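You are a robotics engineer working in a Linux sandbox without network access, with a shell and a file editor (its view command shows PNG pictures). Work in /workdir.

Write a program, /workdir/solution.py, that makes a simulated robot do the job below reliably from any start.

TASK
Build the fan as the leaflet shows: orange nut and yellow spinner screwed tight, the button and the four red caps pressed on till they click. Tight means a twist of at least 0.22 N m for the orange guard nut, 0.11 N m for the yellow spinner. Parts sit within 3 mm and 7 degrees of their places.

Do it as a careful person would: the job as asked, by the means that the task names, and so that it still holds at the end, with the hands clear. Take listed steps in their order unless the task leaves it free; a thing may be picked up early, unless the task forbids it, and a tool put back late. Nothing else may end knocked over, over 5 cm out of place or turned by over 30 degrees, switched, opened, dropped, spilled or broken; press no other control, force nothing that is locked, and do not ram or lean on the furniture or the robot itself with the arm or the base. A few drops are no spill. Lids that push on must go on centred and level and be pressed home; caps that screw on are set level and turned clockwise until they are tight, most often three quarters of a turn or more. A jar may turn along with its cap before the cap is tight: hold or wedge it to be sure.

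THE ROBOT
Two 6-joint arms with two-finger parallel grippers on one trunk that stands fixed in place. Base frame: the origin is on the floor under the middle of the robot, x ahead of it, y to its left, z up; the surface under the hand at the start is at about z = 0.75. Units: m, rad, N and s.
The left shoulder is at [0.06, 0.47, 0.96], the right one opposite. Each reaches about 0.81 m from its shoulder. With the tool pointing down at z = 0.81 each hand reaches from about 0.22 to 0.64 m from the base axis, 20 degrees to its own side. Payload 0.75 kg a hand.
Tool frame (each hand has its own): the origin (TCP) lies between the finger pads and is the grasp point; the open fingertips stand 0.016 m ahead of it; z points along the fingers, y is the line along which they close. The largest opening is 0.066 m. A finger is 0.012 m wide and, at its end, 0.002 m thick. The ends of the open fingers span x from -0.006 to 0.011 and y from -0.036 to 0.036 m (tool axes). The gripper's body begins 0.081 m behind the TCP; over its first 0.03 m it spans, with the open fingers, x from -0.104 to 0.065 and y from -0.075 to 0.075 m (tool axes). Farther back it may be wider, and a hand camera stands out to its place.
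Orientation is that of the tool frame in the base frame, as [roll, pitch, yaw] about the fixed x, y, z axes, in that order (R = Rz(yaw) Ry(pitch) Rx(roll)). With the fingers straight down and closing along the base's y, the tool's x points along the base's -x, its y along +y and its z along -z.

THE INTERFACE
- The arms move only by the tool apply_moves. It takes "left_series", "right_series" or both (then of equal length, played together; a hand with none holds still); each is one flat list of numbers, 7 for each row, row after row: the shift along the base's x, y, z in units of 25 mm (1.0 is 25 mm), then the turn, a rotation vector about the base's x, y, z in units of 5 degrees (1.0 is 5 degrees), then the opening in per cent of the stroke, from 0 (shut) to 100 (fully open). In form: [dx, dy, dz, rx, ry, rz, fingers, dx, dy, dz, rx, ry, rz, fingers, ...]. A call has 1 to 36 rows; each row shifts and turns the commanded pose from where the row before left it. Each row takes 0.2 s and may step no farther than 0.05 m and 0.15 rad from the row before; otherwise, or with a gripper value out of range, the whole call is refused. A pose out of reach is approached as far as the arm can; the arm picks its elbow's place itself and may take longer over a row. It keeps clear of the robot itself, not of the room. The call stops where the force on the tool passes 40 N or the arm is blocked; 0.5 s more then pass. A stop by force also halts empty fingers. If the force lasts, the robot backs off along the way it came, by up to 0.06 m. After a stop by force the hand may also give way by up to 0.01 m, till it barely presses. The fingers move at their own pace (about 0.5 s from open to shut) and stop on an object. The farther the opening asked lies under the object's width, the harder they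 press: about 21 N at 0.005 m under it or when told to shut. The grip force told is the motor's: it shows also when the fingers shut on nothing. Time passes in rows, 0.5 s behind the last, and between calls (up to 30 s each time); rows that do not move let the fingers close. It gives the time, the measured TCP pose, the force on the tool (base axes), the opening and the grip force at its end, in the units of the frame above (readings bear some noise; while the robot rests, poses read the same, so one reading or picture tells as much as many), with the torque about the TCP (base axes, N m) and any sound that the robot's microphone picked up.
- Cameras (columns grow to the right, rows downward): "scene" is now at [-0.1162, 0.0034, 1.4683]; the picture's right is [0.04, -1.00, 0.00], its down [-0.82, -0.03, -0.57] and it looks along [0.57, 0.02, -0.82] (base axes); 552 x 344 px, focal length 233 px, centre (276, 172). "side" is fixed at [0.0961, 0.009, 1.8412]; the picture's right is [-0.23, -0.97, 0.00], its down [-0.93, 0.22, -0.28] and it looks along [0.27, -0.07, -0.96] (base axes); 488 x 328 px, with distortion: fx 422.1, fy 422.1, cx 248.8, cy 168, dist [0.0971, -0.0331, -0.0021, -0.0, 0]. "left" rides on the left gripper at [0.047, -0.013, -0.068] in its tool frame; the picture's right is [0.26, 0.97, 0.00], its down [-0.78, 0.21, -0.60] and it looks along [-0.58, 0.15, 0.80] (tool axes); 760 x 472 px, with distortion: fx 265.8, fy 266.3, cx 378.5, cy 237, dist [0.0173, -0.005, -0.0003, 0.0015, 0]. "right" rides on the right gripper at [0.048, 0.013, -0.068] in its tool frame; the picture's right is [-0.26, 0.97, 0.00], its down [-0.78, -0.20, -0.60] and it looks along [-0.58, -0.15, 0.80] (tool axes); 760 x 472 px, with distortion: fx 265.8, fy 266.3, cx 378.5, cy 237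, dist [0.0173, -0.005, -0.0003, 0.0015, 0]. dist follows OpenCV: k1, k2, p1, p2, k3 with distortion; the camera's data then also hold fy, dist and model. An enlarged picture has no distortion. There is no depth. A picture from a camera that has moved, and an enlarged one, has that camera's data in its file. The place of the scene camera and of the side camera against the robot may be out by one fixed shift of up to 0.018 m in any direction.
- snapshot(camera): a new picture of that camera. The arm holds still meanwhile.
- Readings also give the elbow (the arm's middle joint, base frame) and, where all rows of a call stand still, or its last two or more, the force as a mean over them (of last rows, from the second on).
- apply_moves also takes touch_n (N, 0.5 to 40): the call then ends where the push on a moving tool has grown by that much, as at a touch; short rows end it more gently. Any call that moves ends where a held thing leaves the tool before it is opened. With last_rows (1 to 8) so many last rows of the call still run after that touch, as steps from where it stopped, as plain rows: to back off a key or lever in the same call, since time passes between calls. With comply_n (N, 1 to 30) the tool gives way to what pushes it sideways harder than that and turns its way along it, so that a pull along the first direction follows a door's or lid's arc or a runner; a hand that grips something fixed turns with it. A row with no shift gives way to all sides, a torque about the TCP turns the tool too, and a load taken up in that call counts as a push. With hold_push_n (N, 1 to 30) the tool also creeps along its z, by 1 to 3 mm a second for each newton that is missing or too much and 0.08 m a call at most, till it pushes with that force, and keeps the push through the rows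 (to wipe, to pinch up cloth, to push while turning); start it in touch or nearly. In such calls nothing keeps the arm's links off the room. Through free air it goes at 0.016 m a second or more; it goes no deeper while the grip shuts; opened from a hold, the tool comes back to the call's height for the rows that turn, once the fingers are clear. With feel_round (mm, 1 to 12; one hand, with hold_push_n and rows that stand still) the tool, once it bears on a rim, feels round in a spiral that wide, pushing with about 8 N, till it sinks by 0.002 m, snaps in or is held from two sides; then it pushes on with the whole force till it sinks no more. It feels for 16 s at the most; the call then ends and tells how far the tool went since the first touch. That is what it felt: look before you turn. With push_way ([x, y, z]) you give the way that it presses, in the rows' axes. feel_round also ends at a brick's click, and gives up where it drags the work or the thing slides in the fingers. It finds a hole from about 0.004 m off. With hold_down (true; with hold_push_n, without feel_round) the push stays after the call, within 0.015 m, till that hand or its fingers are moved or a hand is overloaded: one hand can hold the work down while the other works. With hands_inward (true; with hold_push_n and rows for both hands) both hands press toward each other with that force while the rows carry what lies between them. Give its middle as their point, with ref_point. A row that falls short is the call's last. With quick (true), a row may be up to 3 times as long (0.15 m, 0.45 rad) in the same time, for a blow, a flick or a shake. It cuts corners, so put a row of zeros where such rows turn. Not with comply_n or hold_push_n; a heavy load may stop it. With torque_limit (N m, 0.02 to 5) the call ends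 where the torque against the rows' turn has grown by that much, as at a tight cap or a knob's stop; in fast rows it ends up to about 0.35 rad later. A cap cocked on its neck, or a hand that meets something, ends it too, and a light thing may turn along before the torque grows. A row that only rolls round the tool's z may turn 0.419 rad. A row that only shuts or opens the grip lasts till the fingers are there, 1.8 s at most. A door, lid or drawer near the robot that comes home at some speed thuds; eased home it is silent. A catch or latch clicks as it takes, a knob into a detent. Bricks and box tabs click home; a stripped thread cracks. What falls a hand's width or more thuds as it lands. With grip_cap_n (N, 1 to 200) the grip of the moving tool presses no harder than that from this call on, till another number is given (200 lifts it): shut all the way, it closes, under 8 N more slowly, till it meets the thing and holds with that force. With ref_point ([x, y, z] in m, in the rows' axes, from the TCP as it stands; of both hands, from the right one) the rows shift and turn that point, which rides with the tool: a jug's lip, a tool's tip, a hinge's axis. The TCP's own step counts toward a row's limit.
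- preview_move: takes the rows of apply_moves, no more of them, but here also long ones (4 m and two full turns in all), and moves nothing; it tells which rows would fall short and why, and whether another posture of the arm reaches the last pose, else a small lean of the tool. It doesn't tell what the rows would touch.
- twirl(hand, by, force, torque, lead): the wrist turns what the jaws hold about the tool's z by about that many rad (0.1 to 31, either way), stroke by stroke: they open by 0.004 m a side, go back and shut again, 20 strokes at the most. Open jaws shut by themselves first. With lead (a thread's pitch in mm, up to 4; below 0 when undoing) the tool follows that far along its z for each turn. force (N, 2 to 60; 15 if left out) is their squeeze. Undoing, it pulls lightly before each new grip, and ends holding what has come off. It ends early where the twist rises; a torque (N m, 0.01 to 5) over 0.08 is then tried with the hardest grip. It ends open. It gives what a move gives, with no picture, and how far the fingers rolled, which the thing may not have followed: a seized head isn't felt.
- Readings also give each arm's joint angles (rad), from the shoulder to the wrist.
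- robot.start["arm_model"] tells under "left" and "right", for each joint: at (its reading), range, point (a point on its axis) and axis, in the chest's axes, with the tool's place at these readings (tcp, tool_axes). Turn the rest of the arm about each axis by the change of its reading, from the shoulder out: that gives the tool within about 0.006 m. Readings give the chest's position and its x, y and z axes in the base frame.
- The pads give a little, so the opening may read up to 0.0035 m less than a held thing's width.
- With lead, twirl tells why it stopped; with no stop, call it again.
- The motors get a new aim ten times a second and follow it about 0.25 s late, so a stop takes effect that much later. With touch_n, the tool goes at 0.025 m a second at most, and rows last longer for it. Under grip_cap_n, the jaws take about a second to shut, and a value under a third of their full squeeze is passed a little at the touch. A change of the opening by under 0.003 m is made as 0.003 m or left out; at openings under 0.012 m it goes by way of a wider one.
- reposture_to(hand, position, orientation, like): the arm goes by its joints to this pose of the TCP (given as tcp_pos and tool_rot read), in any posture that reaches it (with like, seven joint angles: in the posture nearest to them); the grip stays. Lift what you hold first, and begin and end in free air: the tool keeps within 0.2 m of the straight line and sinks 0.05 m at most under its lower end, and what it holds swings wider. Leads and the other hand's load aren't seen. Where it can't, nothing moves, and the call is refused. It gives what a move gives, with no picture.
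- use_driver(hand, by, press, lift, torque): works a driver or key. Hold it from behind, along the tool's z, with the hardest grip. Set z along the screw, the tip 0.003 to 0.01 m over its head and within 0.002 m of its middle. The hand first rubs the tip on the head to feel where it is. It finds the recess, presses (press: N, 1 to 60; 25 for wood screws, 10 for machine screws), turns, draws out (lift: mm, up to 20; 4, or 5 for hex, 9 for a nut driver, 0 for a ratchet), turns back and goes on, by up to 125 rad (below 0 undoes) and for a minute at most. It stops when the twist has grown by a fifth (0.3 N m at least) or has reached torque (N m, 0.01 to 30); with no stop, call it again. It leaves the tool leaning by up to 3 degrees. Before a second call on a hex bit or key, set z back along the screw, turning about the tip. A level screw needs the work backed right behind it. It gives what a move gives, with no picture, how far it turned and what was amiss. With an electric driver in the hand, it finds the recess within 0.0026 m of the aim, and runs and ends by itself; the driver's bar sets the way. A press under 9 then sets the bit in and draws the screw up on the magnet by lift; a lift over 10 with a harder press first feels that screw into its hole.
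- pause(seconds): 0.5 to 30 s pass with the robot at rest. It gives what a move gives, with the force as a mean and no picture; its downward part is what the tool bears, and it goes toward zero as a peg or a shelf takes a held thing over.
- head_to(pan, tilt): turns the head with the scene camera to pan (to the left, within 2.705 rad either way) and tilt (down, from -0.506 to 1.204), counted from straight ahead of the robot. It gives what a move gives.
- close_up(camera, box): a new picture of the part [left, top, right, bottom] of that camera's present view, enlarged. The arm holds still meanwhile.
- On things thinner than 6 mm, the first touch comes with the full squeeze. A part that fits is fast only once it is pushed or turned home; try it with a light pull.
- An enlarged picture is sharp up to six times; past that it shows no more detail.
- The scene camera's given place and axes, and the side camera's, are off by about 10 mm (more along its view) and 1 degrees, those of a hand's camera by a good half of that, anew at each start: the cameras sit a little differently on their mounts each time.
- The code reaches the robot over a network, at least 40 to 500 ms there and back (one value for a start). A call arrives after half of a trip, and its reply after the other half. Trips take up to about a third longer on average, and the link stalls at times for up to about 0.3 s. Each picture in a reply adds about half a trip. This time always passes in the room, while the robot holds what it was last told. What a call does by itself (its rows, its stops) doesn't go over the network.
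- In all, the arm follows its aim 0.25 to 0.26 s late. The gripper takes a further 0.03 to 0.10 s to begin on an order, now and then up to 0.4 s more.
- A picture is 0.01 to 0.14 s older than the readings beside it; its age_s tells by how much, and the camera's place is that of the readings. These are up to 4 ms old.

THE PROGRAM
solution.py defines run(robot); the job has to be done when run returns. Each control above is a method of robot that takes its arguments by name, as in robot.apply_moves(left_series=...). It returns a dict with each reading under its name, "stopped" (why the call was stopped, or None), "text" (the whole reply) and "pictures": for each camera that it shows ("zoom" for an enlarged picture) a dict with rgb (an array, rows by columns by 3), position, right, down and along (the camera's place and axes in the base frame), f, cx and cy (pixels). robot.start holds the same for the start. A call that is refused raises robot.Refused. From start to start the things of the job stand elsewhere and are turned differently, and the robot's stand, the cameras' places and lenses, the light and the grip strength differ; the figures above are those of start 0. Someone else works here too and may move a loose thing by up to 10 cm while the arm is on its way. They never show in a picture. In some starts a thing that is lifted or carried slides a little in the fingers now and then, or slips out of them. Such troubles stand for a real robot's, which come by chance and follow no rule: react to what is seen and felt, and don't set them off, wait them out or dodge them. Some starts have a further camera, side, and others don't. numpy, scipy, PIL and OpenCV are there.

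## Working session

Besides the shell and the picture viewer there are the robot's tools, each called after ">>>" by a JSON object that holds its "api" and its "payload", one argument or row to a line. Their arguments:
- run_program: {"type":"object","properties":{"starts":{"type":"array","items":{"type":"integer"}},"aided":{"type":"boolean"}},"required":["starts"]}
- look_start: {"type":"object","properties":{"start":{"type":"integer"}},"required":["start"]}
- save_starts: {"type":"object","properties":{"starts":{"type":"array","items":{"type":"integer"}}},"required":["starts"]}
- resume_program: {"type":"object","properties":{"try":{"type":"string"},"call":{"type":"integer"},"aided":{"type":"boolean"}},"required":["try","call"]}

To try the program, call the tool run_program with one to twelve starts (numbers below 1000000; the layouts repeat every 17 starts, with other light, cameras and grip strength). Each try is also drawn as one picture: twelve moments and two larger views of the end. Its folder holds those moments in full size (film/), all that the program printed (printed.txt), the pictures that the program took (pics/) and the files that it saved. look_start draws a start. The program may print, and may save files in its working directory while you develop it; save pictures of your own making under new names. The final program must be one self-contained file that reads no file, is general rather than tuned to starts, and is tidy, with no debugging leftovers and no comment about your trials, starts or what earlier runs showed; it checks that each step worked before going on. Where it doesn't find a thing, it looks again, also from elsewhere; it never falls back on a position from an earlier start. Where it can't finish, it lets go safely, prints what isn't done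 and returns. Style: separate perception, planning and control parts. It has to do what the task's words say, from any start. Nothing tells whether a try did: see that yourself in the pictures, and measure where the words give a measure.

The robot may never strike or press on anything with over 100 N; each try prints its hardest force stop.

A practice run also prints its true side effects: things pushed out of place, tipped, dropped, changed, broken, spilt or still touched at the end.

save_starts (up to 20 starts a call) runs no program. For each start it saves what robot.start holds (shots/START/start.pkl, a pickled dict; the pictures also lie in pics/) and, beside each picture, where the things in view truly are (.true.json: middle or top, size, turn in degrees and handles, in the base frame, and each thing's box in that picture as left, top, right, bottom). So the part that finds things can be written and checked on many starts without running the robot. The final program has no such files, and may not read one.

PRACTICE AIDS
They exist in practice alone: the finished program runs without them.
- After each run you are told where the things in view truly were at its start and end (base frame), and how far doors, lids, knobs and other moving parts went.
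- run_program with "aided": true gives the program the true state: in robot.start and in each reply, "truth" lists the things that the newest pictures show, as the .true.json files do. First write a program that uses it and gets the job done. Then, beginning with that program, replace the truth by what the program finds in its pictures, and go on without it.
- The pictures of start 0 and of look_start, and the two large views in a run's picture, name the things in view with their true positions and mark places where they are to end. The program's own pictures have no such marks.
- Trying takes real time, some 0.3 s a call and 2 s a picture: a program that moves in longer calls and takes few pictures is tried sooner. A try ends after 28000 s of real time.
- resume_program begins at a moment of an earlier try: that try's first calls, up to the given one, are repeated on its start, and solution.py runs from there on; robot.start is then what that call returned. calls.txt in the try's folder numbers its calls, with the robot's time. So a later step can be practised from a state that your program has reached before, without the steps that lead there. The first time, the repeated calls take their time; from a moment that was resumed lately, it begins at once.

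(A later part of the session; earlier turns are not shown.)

View /workdir/tmp/m.png

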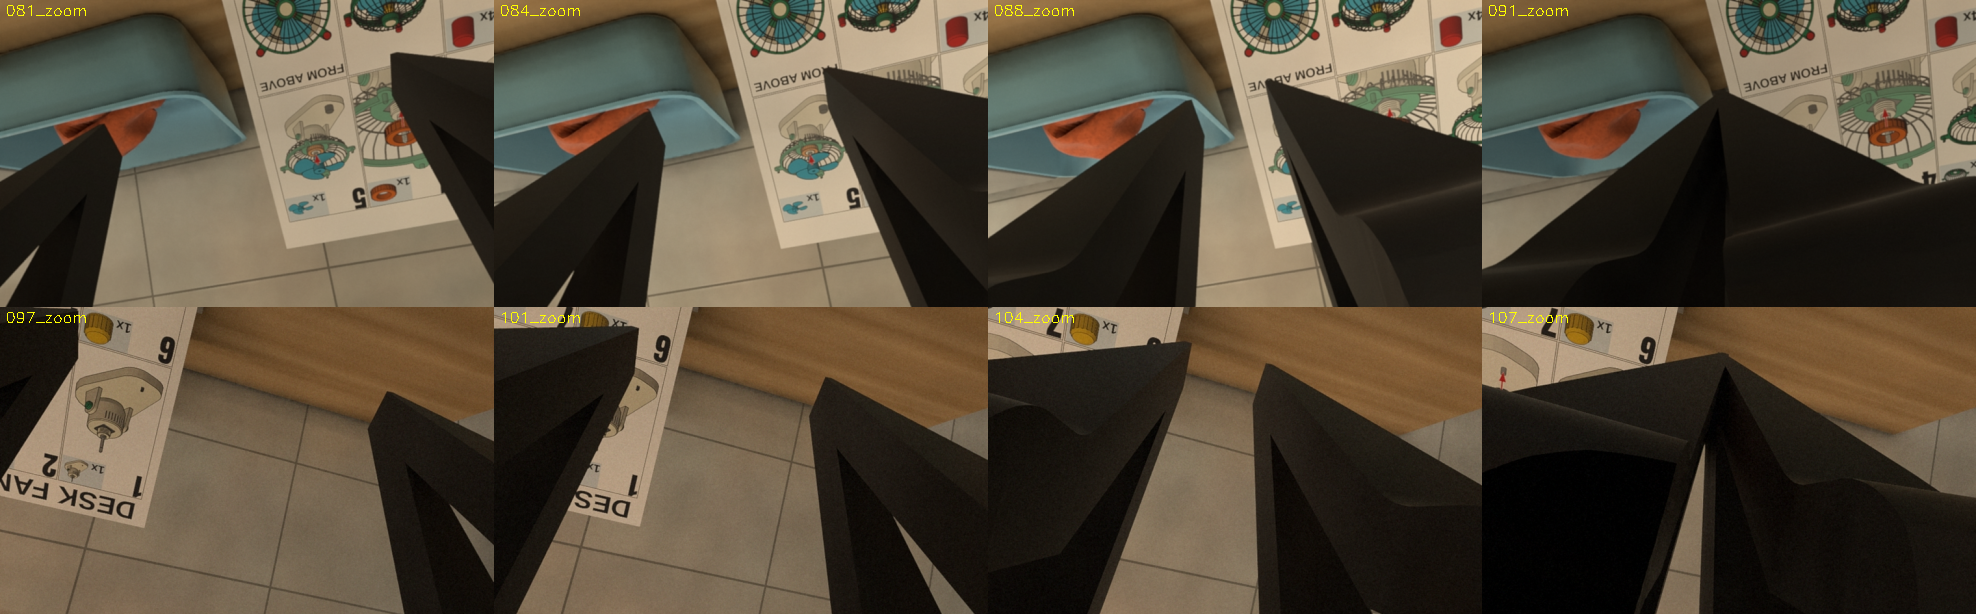

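```bash
cd /workdir && ls -la . src dev runs | head -100 && cat src/a_geometry.py src/b_mesh.py
```

```text
.:
total 44
drwxr-xr-x  9 agent agent 4096 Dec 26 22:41 .
drwxr-xr-x 22 root  root  4096 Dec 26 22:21 ..
drwxr-xr-x  2 agent agent 4096 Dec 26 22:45 dev
drwxr-xr-x  2 agent agent 4096 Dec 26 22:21 pics
drwxr-xr-x 13 agent agent 4096 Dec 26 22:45 runs
drwxr-xr-x 59 agent agent 4096 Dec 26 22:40 shots
-rw-r--r--  1 agent agent 6565 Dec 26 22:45 solution.py
drwxr-xr-x  2 agent agent 4096 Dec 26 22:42 src
drwxr-xr-x  3 agent agent 4096 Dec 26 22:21 start0
drwxr-xr-x  2 agent agent 4096 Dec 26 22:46 tmp

dev:
total 68
drwxr-xr-x 2 agent agent 4096 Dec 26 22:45 .
drwxr-xr-x 9 agent agent 4096 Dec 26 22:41 ..
-rw-r--r-- 1 agent agent  854 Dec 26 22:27 e1.py
-rw-r--r-- 1 agent agent  978 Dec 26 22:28 e2.py
-rw-r--r-- 1 agent agent 1469 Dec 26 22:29 e3.py
-rw-r--r-- 1 agent agent  662 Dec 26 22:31 e4.py
-rw-r--r-- 1 agent agent  954 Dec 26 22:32 e5.py
-rw-r--r-- 1 agent agent 2310 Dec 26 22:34 e6.py
-rw-r--r-- 1 agent agent 2198 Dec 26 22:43 e7.py
-rw-r--r-- 1 agent agent 2496 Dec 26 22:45 e8.py
-rw-r--r-- 1 agent agent 3173 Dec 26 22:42 geo.py
-rw-r--r-- 1 agent agent  736 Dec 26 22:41 geo1.py
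-rw-r--r-- 1 agent agent 1215 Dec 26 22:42 geo2.py
-rw-r--r-- 1 agent agent 1479 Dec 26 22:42 kin1.py
-rw-r--r-- 1 agent agent 2116 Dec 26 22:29 lib0.py
-rw-r--r-- 1 agent agent  685 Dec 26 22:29 mont.py
-rw-r--r-- 1 agent agent 1726 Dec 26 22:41 off.py

runs:
total 52
drwxr-xr-x 13 agent agent 4096 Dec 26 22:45 .
drwxr-xr-x  9 agent agent 4096 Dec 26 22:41 ..
drwxr-xr-x  3 agent agent 4096 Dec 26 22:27 002_start11
drwxr-xr-x  4 agent agent 4096 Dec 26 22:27 003_start0
drwxr-xr-x  4 agent agent 4096 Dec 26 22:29 004_start0
drwxr-xr-x  4 agent agent 4096 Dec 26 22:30 005_start0
drwxr-xr-x  4 agent agent 4096 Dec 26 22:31 006_start0
drwxr-xr-x  4 agent agent 4096 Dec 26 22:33 007_start0
drwxr-xr-x  4 agent agent 4096 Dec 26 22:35 008_start16
drwxr-xr-x  4 agent agent 4096 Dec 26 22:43 011_start16
drwxr-xr-x  4 agent agent 4096 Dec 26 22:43 011_start3
drwxr-xr-x  4 agent agent 4096 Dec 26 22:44 012_start16
drwxr-xr-x  4 agent agent 4096 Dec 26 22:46 013_start16

src:
total 32
drwxr-xr-x 2 agent agent  4096 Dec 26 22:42 .
drwxr-xr-x 9 agent agent  4096 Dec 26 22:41 ..
-rw-r--r-- 1 agent agent  2364 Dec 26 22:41 a_geometry.py
-rw-r--r-- 1 agent agent  3216 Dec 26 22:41 b_mesh.py
-rw-r--r-- 1 agent agent 11151 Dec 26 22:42 d_vision.py
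-rw-r--r-- 1 agent agent  1705 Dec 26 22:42 e_kin.py
"""Builds the desk fan as its leaflet shows.

The file has four parts: geometry and part shapes, perception, planning and control.
Lengths are in metres and angles in radians; a pose is a 4 x 4 matrix.
"""
import itertools
from dataclasses import dataclass, field

import cv2
import numpy as np
from scipy.optimize import least_squares
from scipy.spatial.transform import Rotation

# ======================================================================================
# Geometry
# ======================================================================================

MM = 1e-3
DEG = np.pi / 180
UP = np.array([0.0, 0.0, 1.0])


def unit(v):
    v = np.asarray(v, float)
    return v / np.maximum(np.linalg.norm(v, axis=-1, keepdims=True), 1e-12)


def length(v):
    return float(np.linalg.norm(v))


def wrap(angle, period=2 * np.pi):
    return (angle + period / 2) % period - period / 2


def heading(v):
    return float(np.arctan2(v[1], v[0]))


def level(angle):
    """The horizontal unit vector with this heading."""
    return np.array([np.cos(angle), np.sin(angle), 0.0])


def rot(vector):
    return cv2.Rodrigues(np.asarray(vector, float))[0]


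def rotvec(matrix):
    return Rotation.from_matrix(matrix[:3, :3]).as_rotvec()


def rot_z(angle):
    return rot(UP * angle)


def rot_between(a, b):
    """The smallest rotation that takes the direction a to the direction b."""
    axis = np.cross(a, b)
    return rot(unit(axis) * np.arctan2(length(axis), np.dot(a, b)))


def angle_between(a, b):
    return float(np.arctan2(length(np.cross(a, b)), np.dot(a, b)))


def pose(position=(0, 0, 0), rotation=None):
    t = np.eye(4)
    t[:3, 3] = position
    if rotation is not None:
        t[:3, :3] = rotation
    return t


def inverse(t):
    return pose(-t[:3, :3].T @ t[:3, 3], t[:3, :3].T)


def apply(t, points):
    return np.asarray(points) @ t[:3, :3].T + t[:3, 3]


def nudged(t, step):
    """The pose shifted by step[:3] and turned about its own origin by step[3:], in the outer frame."""
    return pose(t[:3, 3] + step[:3], rot(step[3:]) @ t[:3, :3])


def shifted(t, shift):
    return pose(t[:3, 3] + shift, t[:3, :3])


def difference(a, b):
    """The step that nudges the pose b to the pose a."""
    return np.r_[a[:3, 3] - b[:3, 3], rotvec(a[:3, :3] @ b[:3, :3].T)]


def tilt_of(t):
    return angle_between(t[:3, 2], UP)

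# ======================================================================================
# Part shapes
# ======================================================================================

GREEN, BLUE, RED, ORANGE, YELLOW, DARK, CREAM, STEEL, FINGER, HIDDEN = range(10)
BACKDROP = -1


class Mesh:
    """A painted surface of flat four-sided faces, with the edges that the faces share."""

    def __init__(self, *lofts):
        points, faces, paints, edges = [], [], [], []
        for rings, paint in lofts:
            first_point, first_face = sum(map(len, points)), sum(map(len, faces))
            bands, sides = len(rings) - 1, rings.shape[1]
            p = first_point + np.arange((bands + 1) * sides).reshape(bands + 1, sides)
            f = first_face + np.arange(bands * sides).reshape(bands, sides)
            p_next, f_before = np.roll(p, -1, 1), np.roll(f, 1, 1)
            points.append(rings.reshape(-1, 3))
            faces.append(np.stack([p[:-1], p_next[:-1], p_next[1:], p[1:]], -1).reshape(-1, 4))
            paints.append(np.repeat(np.broadcast_to(paint, bands), sides))
            edges.append(np.stack([p[:-1], p[1:], f_before, f], -1).reshape(-1, 4))
            edges.append(np.stack([p[1:-1], p_next[1:-1], f[1:], f[:-1]], -1).reshape(-1, 4))
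            if np.allclose(rings[0], rings[-1]):
                edges.append(np.stack([p[0], p_next[0], f[0], f[-1]], -1))
        self.points, self.faces = np.vstack(points), np.vstack(faces)
        self.paints, edges = np.concatenate(paints), np.vstack(edges)
        # An edge is (start, end, the face on its left seen from outside, the face on its right).
        self.edges = edges[np.linalg.norm(self.points[edges[:, 0]] - self.points[edges[:, 1]], axis=1) > 1e-7]
        quads = self.points[self.faces]
        self.normals = unit(np.cross(quads[:, 2] - quads[:, 0], quads[:, 3] - quads[:, 1]))
        self.centres = quads.mean(1)


def circle(radius, sides):
    angles = np.arange(sides) * 2 * np.pi / sides
    return radius * np.stack([np.cos(angles), np.sin(angles)], -1)


def square(half, sides):
    """A square drawn with as many points as circle() uses; sides is a multiple of eight."""
    points = circle(1, sides)
    return half * points / np.abs(points).max(1, keepdims=True)


def loft(sections, paint, place=None):
    """Joins (outline, height) sections given in millimetres, from the underside outwards and up."""
    rings = np.array([np.c_[outline, np.full(len(outline), z)] for outline, z in sections]) * MM
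    return (rings if place is None else apply(place, rings)), paint


def lathe(profile, paint, sides=32, place=None):
    """A solid of revolution from (radius, height) pairs in millimetres."""
    return loft([(circle(r, sides), z) for r, z in profile], paint, place)


def prism(sections, paint, place=None):
    """A loft that is closed at both ends."""
    (low, z0), (high, z1) = sections[0], sections[-1]
    ends = [(np.broadcast_to(np.mean(o, 0), np.shape(o)), z) for o, z in ((low, z0), (high, z1))]
    return loft([ends[0], *sections, ends[1]], paint, place)


def ring(inner, outer, low, high):
    return [(inner, low), (outer, low), (outer, high), (inner, high), (inner, low)]
```

```bash
cd /workdir && cat src/d_vision.py src/e_kin.py dev/off.py dev/geo.py dev/lib0.py
```

```text
# ======================================================================================
# Perception: pictures, paints and the fitting of shapes to edges
# ======================================================================================

MAT_COLOUR = np.array([85.0, 95.0, 103.0])


class View:
    """A picture as a pinhole camera took it. Camera axes: x right, y down, z along the view."""

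    def __init__(self, picture, gains=1.0):
        self.f, self.centre = picture["f"], np.array([picture["cx"], picture["cy"]]) - 0.5
        rgb = picture["rgb"]
        if "dist" in picture:
            lens = np.array([[self.f, 0, self.centre[0]], [0, picture["fy"], self.centre[1]], [0, 0, 1]])
            pinhole = lens.copy()
            pinhole[1, 1] = self.f
            maps = cv2.initUndistortRectifyMap(lens, np.asarray(picture["dist"], float), None, pinhole,
                                               rgb.shape[1::-1], cv2.CV_32F)
            rgb = cv2.remap(rgb, *maps, cv2.INTER_CUBIC, borderMode=cv2.BORDER_REPLICATE)
        self.rgb = (rgb * gains).astype(np.float32)
        self.size = np.array(rgb.shape[1::-1])
        axes = np.stack([picture["right"], picture["down"], picture["along"]], 1)
        self.told = pose(picture["position"], Rotation.from_matrix(axes).as_matrix())

    def project(self, points):
        return points[..., :2] / np.maximum(points[..., 2:], 1e-4) * self.f + self.centre

    def rays(self, pixels):
        flat = (np.asarray(pixels, float) - self.centre) / self.f
        return np.concatenate([flat, np.ones_like(flat[..., :1])], -1)

    def inside(self, pixels, margin=0):
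        return ((pixels >= margin) & (pixels <= self.size - 1 - margin)).all(-1)

    def colours(self, pixels):
        """The colours at a two-dimensional array of pixels."""
        return cv2.remap(self.rgb, pixels.astype(np.float32), None, cv2.INTER_LINEAR,
                         borderMode=cv2.BORDER_REPLICATE)


def likeness(rgb, paint):
    """How much white-balanced colours look like a paint, from 0 to 1."""
    logs = np.log(rgb + 10)
    u, v = logs[..., 0] - logs[..., 1], logs[..., 2] - logs[..., 1]
    if paint == GREEN:
        score = np.minimum((-u - 0.08) / 0.35, (0.04 - v) / 0.2)
    elif paint == BLUE:
        score = np.minimum((-u - 0.18) / 0.3, (v + 0.08) / 0.12)
    elif paint == RED:
        score = np.minimum((u - 0.28) / 0.4, (v + 0.6) / 0.25)
    elif paint == ORANGE:
        score = np.minimum((u - 0.3) / 0.17, (-v - 0.35) / 0.3)
    elif paint == YELLOW:
        score = np.minimum((-v - 0.45) / 0.35, (0.48 - u) / 0.12)
    elif paint == CREAM:
        score = np.minimum((rgb.mean(-1) - 85) / 70, (0.36 - np.hypot(u - 0.03, v + 0.05)) / 0.12)
    else:
        score = np.minimum((92 - rgb.max(-1)) / 45, (0.45 - np.hypot(u, v)) / 0.2)
    return np.clip(score, 0, 1)


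def first_hits(rays, bodies):
    """The depth and paint of what each ray meets first among (mesh, pose in the camera) bodies."""
    depth, paint = np.full(len(rays), np.inf), np.full(len(rays), BACKDROP)
    rays32 = rays.astype(np.float32)
    for mesh, place in bodies:
        eye = inverse(place)[:3, 3]
        facing = np.flatnonzero(np.sum((eye - mesh.centres) * mesh.normals, 1) > 0)
        quads = apply(place, mesh.points)[mesh.faces[facing]]
        walls = unit(np.cross(quads, np.roll(quads, -1, 1))).astype(np.float32)
        within = rays32 @ walls[:, 0].T <= 1e-6
        for k in (1, 2, 3):
            within &= rays32 @ walls[:, k].T <= 1e-6
        r, q = np.nonzero(within)
        normals = mesh.normals[facing[q]] @ place[:3, :3].T
        reach = np.sum(normals * quads[q, 0], 1) / np.minimum(np.sum(normals * rays[r], 1), -1e-9)
        reach[reach <= 0] = np.inf
        np.minimum.at(depth, r, reach)
        nearest = np.isfinite(reach) & (reach == depth[r])
        paint[r[nearest]] = mesh.paints[facing[q[nearest]]]
    return depth, paint


@dataclass
class Outline:
    """Points on the visible paint borders of a shape in one view."""
    view: View
    edges: np.ndarray       # the mesh edge of each point, running with the shape on its left
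    along: np.ndarray       # where on that edge, from 0 to 1
    inner: np.ndarray       # the paint on the shape's side
    outer: np.ndarray       # the paint beyond

    def locate(self, mesh, place):
        """The points in the camera frame, their pixels and the outward normals in the picture."""
        start, end = (apply(place, mesh.points[self.edges[:, k]]) for k in (0, 1))
        points = start + self.along[:, None] * (end - start)
        pixels = self.view.project(points)
        way = unit(self.view.project(points + 1e-4 * unit(end - start)) - pixels)
        return points, pixels, np.stack([-way[:, 1], way[:, 0]], 1)

    def only(self, keep):
        return Outline(self.view, self.edges[keep], self.along[keep], self.inner[keep], self.outer[keep])


def outline_of(view, mesh, place, others=(), most=500, gap=2.0):
    """Samples the borders of a shape that should show in a view, given the other bodies there."""
    eye = inverse(place)[:3, 3]
    facing = np.sum((eye - mesh.centres) * mesh.normals, 1) > 0
    edges = np.vstack([mesh.edges, mesh.edges[:, [1, 0, 3, 2]]])
    left, right = mesh.paints[edges[:, 2]], mesh.paints[edges[:, 3]]
    edges = edges[facing[edges[:, 2]] & (left != HIDDEN) & (~facing[edges[:, 3]] | (left < right))]
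    ends = apply(place, mesh.points)[edges[:, :2]]
    pixels = view.project(ends)
    near = (ends[..., 2].min(1) > 0.01) & (pixels.max(1) > 0).all(1) & (pixels.min(1) < view.size).all(1)
    edges, spans = edges[near], np.linalg.norm(pixels[near, 1] - pixels[near, 0], axis=1)
    total = np.r_[0, np.cumsum(spans)]
    marks = np.arange(0.5, total[-1], max(2.0, total[-1] / most))
    which = np.searchsorted(total, marks, side="right") - 1
    inner = mesh.paints[edges[which, 2]]
    outline = Outline(view, edges[which], (marks - total[which]) / spans[which], inner, inner)
    points, pixels, normals = outline.locate(mesh, place)
    probes = np.vstack([pixels - 0.3 * normals, pixels + gap * normals])
    depth, paint = (a.reshape(2, -1) for a in first_hits(view.rays(probes), [(mesh, place), *others]))
    outline.outer = paint[1]
    clear = (depth > points[:, 2] - 2 * MM).all(0) & (paint[0] == inner)
    return outline.only(clear & (paint[1] != inner) & (paint[1] < FINGER) & view.inside(pixels, 3))


def find_edges(outline, pixels, normals, reach):
    """Searches across an outline; gives each edge's offset in pixels and how clear it is."""
    steps = np.arange(-reach - 5, reach + 6)
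    line = pixels[:, None] + steps[None, :, None] * normals[:, None]
    side = (normals[:, ::-1] * [1, -1])[:, None]
    rgb = sum(outline.view.colours(line + k * side) for k in (-1.2, 0, 1.2)) / 3
    belongs = np.zeros(rgb.shape[:2])
    for inner, outer in set(zip(outline.inner, outline.outer)):
        rows = (outline.inner == inner) & (outline.outer == outer)
        if inner == STEEL:
            belongs[rows] = 0 if outer == BACKDROP else 1 - likeness(rgb[rows], outer)
        elif inner == CREAM and outer not in (BACKDROP, STEEL):
            belongs[rows] = 1 - likeness(rgb[rows], outer)
        else:
            belongs[rows] = likeness(rgb[rows], inner)
    mean = (belongs[:, :-1] + belongs[:, 1:]) / 2
    fall = (mean[:, 2:-7] - mean[:, 7:-2]) * outline.view.inside(line[:, 5:-5], 3)
    change = np.linalg.norm(rgb[:, 2:] - rgb[:, :-2], axis=2)
    near = steps[5:-5] / (reach + 1)
    best = np.argmax(fall * (1 - 0.5 * near ** 2) * np.sqrt(change[:, 4:-4]), 1)
    rows = np.arange(len(best))[:, None]
    window = best[:, None] + 5 + np.arange(-3, 4)
    contrast = rgb[rows[:, 0], window[:, -1]] - rgb[rows[:, 0], window[:, 0]]
    slope = np.einsum("nkc,nc->nk", rgb[rows, window + 1] - rgb[rows, window - 1], unit(contrast))
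    slope = np.maximum(slope - 0.3 * slope.max(1, keepdims=True), 0) + 1e-6
    offset = np.sum(slope * steps[window], 1) / slope.sum(1)
    return offset, np.clip((fall[rows[:, 0], best] - 0.2) / 0.4, 0, 1)


@dataclass
class Fit:
    """A shape's pose in the camera frame, and how well the pictures bear it out."""
    place: np.ndarray
    cover: np.ndarray       # the covariance of a step that nudges the pose
    share: float            # the share of the expected outline that was found in place
    count: int              # the number of outline points found in place


def spread(shift, tilt, turn=None, axis=UP):
    """A pose covariance from standard deviations: of the place, and of turns across and about an axis."""
    along = np.outer(axis, axis)
    cover = np.zeros((6, 6))
    cover[:3, :3] = np.eye(3) * shift ** 2
    cover[3:, 3:] = (np.eye(3) - along) * tilt ** 2 + along * (tilt if turn is None else turn) ** 2
    return cover


def edge_terms(outline, mesh, place, targets):
    """How far an outline lies from its edges, the slope of that, and its noise, all in pixels."""
    points, pixels, normals = outline.locate(mesh, place)
    scale = outline.view.f / points[:, 2]
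    way = np.c_[normals, -np.sum(normals * points[:, :2], 1) / points[:, 2]] * scale[:, None]
    slope = np.c_[way, np.cross(points - place[:3, 3], way)]
    return np.sum((targets - pixels) * normals, 1), slope, np.hypot(0.35, 0.07 * MM * scale)


def fit_shape(views, mesh, guess, cover, others=(), reach=4 * MM, start=None):
    """Fits a shape to the edges in views taken from one place; the guess and its covariance are the prior."""
    prior, place = np.linalg.inv(cover), guess if start is None else start
    normal, share, count = prior, 0.0, 0
    reaches = [reach, reach] + [reach / 2 ** k for k in range(1, 6) if reach / 2 ** k > 0.6 * MM] + [0.6 * MM] * 2
    for reach in reaches:
        found = []
        for view in views:
            outline = outline_of(view, mesh, place, others)
            if len(outline.edges) > 5:
                points, pixels, normals = outline.locate(mesh, place)
                span = int(np.clip(reach * view.f / np.median(points[:, 2]), 2, 70))
                offset, clear = find_edges(outline, pixels, normals, span)
                found.append((outline, pixels + offset[:, None] * normals, clear, np.full(len(clear), span)))
        if not found:
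            return Fit(place, cover, 0.0, 0)
        clear, spans = (np.concatenate([f[k] for f in found]) for k in (2, 3))
        for narrowing in (1.0, 0.6, 0.35, 0.2, 0.2):
            terms = [edge_terms(outline, mesh, place, targets) for outline, targets, _, _ in found]
            miss, slope, noise = (np.concatenate(t) for t in zip(*terms))
            width = np.maximum(1.5 * noise, spans * narrowing * 0.5)
            weight = clear / (1 + (miss / width) ** 2) ** 2 / noise ** 2 * min(1, 120 / len(miss))
            normal = slope.T @ (slope * weight[:, None]) + prior
            place = nudged(place, np.linalg.solve(normal, slope.T @ (weight * miss) + prior @ difference(guess, place)))
        good = (clear > 0.3) & (np.abs(miss) < 3 * noise)
        share, count = float(good.mean()), int(good.sum())
    return Fit(place, np.linalg.inv(normal), share, count)


class Chain:
    """The kinematics of one arm, from the model that the robot gives at the start."""
    MOVING = [0, 1, 3, 4, 5, 6]

    def __init__(self, start, side):
        model = start["arm_model"][side]
        chest = pose(start["chest position"], np.array(start["chest axes"]).T)
        self.home = np.array(model["at"])[self.MOVING]
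        self.limits = np.array(model["range"])[self.MOVING]
        self.points = apply(chest, np.array(model["point"])[self.MOVING])
        self.axes = unit(np.array(model["axis"])[self.MOVING]) @ chest[:3, :3].T
        self.tool = chest @ pose(model["tcp"], Rotation.from_matrix(np.array(model["tool_axes"]).T).as_matrix())

    def forward(self, angles):
        """The tool's pose, and how each joint nudges it (6 x 6)."""
        t, points, axes = np.eye(4), [], []
        for point, axis, turn in zip(self.points, self.axes, angles - self.home):
            points.append(apply(t, point))
            axes.append(t[:3, :3] @ axis)
            r = rot(axis * turn)
            t = t @ pose(point - r @ point, r)
        t, axes = t @ self.tool, np.array(axes)
        return t, np.vstack([np.cross(axes, t[:3, 3] - points).T, axes.T])

    def solve(self, target, seed):
        """The joint angles near a seed that give a tool pose, or None where there are none."""
        angles = np.array(seed, float)
        for _ in range(40):
            t, slope = self.forward(angles)
            miss = difference(target, t)
            if length(miss) < 1e-6:
                return angles
            step = np.linalg.solve(slope.T @ slope + 1e-5 * np.eye(6), slope.T @ miss)
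            angles += step * min(1.0, 0.3 / length(step))
        return None

import sys,pickle,glob,json,os,time
for f in sorted(glob.glob('/workdir/src/[a-z]_*.py')):
    exec(compile(open(f).read(),f,'exec'))
np.set_printoptions(precision=3,suppress=True,linewidth=200)
def draw(view,items,scale=1):
    im=np.clip(view.rgb,0,255).astype(np.uint8)[:,:,::-1].copy()
    im=cv2.resize(im,None,fx=scale,fy=scale,interpolation=cv2.INTER_CUBIC)
    for px,col in items:
        for p in px:
            if np.abs(p).max()<5000: cv2.circle(im,tuple(np.round(((p+.5)*scale-.5)*16).astype(int).tolist()),14,col,-1,cv2.LINE_AA,4)
    return im
def montage(ims,cols,out='/workdir/tmp/m.png',scale=1):
    ims=[cv2.resize(i,None,fx=scale,fy=scale,interpolation=cv2.INTER_AREA) for i in ims]
    H=max(i.shape[0] for i in ims); W=max(i.shape[1] for i in ims); rows=(len(ims)+cols-1)//cols
    M=np.zeros((rows*H,cols*W,3),np.uint8)
    for k,i in enumerate(ims): M[k//cols*H:k//cols*H+i.shape[0],k%cols*W:k%cols*W+i.shape[1]]=i
    cv2.imwrite(out,M)
def load_views(run,gains):
    st,log=pickle.load(open(run+'/log.pkl','rb')); out=[]; last=st; 
    for n,k,r in log:
        if n=='snapshot': out.append(dict(cam=k['camera'],read=last,views=[View(r['pictures'][k['camera']],gains[k['camera']])]))
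        elif n=='close_up' and out: out[-1]['views'].append(View(r['pictures']['zoom'],gains[k['camera']]))
        else: last=r
    return st,out
def mat_gains(st,B):
    G={}
    for c in ('left','right','scene'):
        v=View(st['pictures'][c]); g=np.mgrid[-.13:.13:30j,-.37:.37:70j].reshape(2,-1).T
        px=v.project(apply(inverse(v.told),np.c_[g+B[:2],np.full(len(g),.757)])); px=px[v.inside(px)]
        col=v.colours(px[None])[0]; col=col[col.mean(1)>55]; G[c]=MAT_COLOUR/np.median(col,0)
    return G
exec(open('/workdir/dev/off.py').read())
def bundle(S,build,P,free,places,iters=4,reach=1.5*MM,others=lambda s:()):
    P=dict(P)
    for it in range(iters):
        mesh=build(P); obs=[]
        for i,s in enumerate(S):
            for v in s['views']:
                o=outline_of(v,mesh,places[i],others(s),most=900)
                if len(o.edges)<5: continue
                pts,px,n=o.locate(mesh,places[i])
                off,cl=find_edges(o,px,n,int(max(2,reach*v.f/np.median(pts[:,2]))))
                obs.append((i,o,px+off[:,None]*n,cl))
        for inner in range(4):
            mesh=build(P); alt=[build({**P,k:P[k]+0.01}) for k in free]
            n=len(free)+6*len(S); A=np.eye(n)*1e-3; b=np.zeros(n); allm=[]
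            for i,o,t,cl in obs:
                m,J,no=edge_terms(o,mesh,places[i],t)
                G=np.array([(m-edge_terms(o,a,places[i],t)[0])/0.01 for a in alt]).reshape(len(free),len(m)).T
                w=cl/(1+(m/(no*(4 if it<iters-2 else 2)))**2)**2/no**2
                idx=np.r_[np.arange(len(free)),len(free)+6*i+np.arange(6)]; JJ=np.c_[G,J]
                A[np.ix_(idx,idx)]+=JJ.T@(JJ*w[:,None]); b[idx]+=JJ.T@(w*m); allm.append((m/no)[cl>.5])
            A[np.arange(len(free)),np.arange(len(free))]+=1.0
            x=np.linalg.solve(A,b)
            for k,d in zip(free,x): P[k]+=d
            for i in range(len(S)): places[i]=nudged(places[i],x[len(free)+6*i:][:6])
    sd=np.sqrt(np.diag(np.linalg.inv(A)))
    print('med',np.median(np.abs(np.concatenate(allm))),' '.join(f'{k}={P[k]:.2f}({s:.2f})' for k,s in zip(free,sd)))
    return P
def show(S,mesh,places,idx,vi=1,others=lambda s:(),scale=1):
    ims=[]
    for i in idx:
        v=S[i]['views'][vi]; o=outline_of(v,mesh,places[i],others(S[i]),most=700); pts,px,n=o.locate(mesh,places[i]); off,cl=find_edges(o,px,n,4)
        g=(cl>.3)&(abs(off)<1.5)
        ims.append(draw(v,[(px[g],(0,255,255)),(px[~g],(0,0,255))],scale))
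    return ims
def at(angle,r): return pose(level(angle)*r*MM,rot_z(angle))
def tab(r,back,n=12):
    a=np.linspace(-np.pi/2,np.pi/2,n); return np.vstack([r*np.c_[np.cos(a),np.sin(a)],[[-back,r],[-back,-r]]])
def rear(P):
    L=[lathe(ring(P['ri'],P['ro'],P['z0'],P['z1']),GREEN,96),
       loft([(square(P['sq'],48),0),(circle(P['hub'],48),0),(circle(P['hub'],48),P['t']),(square(P['sq'],48),P['t']),(square(P['sq'],48),0)],GREEN)]
    for k in range(4):
        T=at(np.pi/4+k*np.pi/2,P['pr'])
        L.append(prism([(tab(P['lr'],P['pr']-86),P['l0']),(tab(P['lr'],P['pr']-86),P['l1'])],GREEN,T))
        L.append(lathe([(P['p'],P['z1']),(P['p'],P['pz']-0.6),(P['p']-0.6,P['pz']),(0,P['pz'])],GREEN,16,T))
    return Mesh(*L)
def front(P):
    L=[lathe(ring(P['ri'],P['ro'],0,P['z1']),GREEN,96),
       lathe([(0,P['k0']),(P['k'],P['k0']),(P['k'],P['k1']),(P['k2'],P['k3']),(P['w'],P['k3']),(P['w'],P['w1']),(0,P['w1'])],[GREEN]*4+[CREAM]*2,32)]
    for k in range(4):
        T=at(np.pi/4+k*np.pi/2,P['pr'])
        L.append(lathe(ring(P['ei'],P['eo'],0,P['e1']),GREEN,24,T))
        box=np.array([[-14,-P['bw']],[-6,-P['bw']],[-6,P['bw']],[-14,P['bw']]])
        L.append(prism([(box,0),(box,P['e1'])],GREEN,T))
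    return Mesh(*L)
import numpy as np, pickle, cv2, time
from scipy.spatial.transform import Rotation as Rot
np.set_printoptions(precision=4, suppress=True, linewidth=200)
DOWN = np.array([[-1.,0,0],[0,1,0],[0,0,-1]])
def Rz(a): return Rot.from_euler('z',a).as_matrix()
def Ry(a): return Rot.from_euler('y',a).as_matrix()
def Rx(a): return Rot.from_euler('x',a).as_matrix()
class Bot:
    def __init__(s, robot):
        s.r=robot; s.last=robot.start; s.log=[]; s.open={'left':100.,'right':100.}
    def pose(s,h):
        return np.array(s.last[h+'_tcp_pos']), Rot.from_euler('xyz',s.last[h+'_tool_rot']).as_matrix()
    def call(s,name,**k):
        r=getattr(s.r,name)(**k)
        if 'left_tcp_pos' in r: s.last=r
        s.log.append((name,k,r))
        return r
    def rows(s,h,dp,rv,op=None,step=0.03,rstep=0.14,n=None):
        if op is not None: s.open[h]=op
        n=n or max(1,int(np.ceil(max(np.linalg.norm(dp)/step,np.linalg.norm(rv)/rstep))))
        return [list(np.array(dp)/n/0.025)+list(np.degrees(rv)/n/5)+[s.open[h]] for i in range(n)]
    def move(s,h,rows,**k):
        r=None
        for i in range(0,len(rows),36):
            r=s.call('apply_moves',**{h+'_series':[float(x) for row in rows[i:i+36] for x in row]},**k)
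            if r['stopped']: print('STOP',r['stopped']); break
        return r
    def goto(s,h,p,R=None,op=None,**k):
        p0,R0=s.pose(h)
        rv=Rot.from_matrix(R@R0.T).as_rotvec() if R is not None else np.zeros(3)
        r=s.move(h,s.rows(h,np.array(p)-p0,rv,op),**k)
        p1,R1=s.pose(h)
        print(h,'goto',np.array(p),'err',(p1-p)*1000,'rot',np.degrees(Rot.from_matrix(R1@R.T).as_rotvec()) if R is not None else '', 't',r['time_s'],'pics',list(r.get('pictures',{})))
        return r
    def save(s,name='log.pkl'):
        pickle.dump((s.r.start,s.log),open(name,'wb'))
def box_at(pic,P,size):
    v=np.array(P)-pic['position']
    z=v@pic['along']; u=pic['cx']+pic['f']*(v@pic['right'])/z; w=pic['cy']+pic['f']*(v@pic['down'])/z
    h=pic['f']*size/z/2
    H,W=pic['rgb'].shape[:2]
    return [int(max(0,u-h*W/H)),int(max(0,w-h)),int(min(W,u+h*W/H)),int(min(H,w+h))]
```

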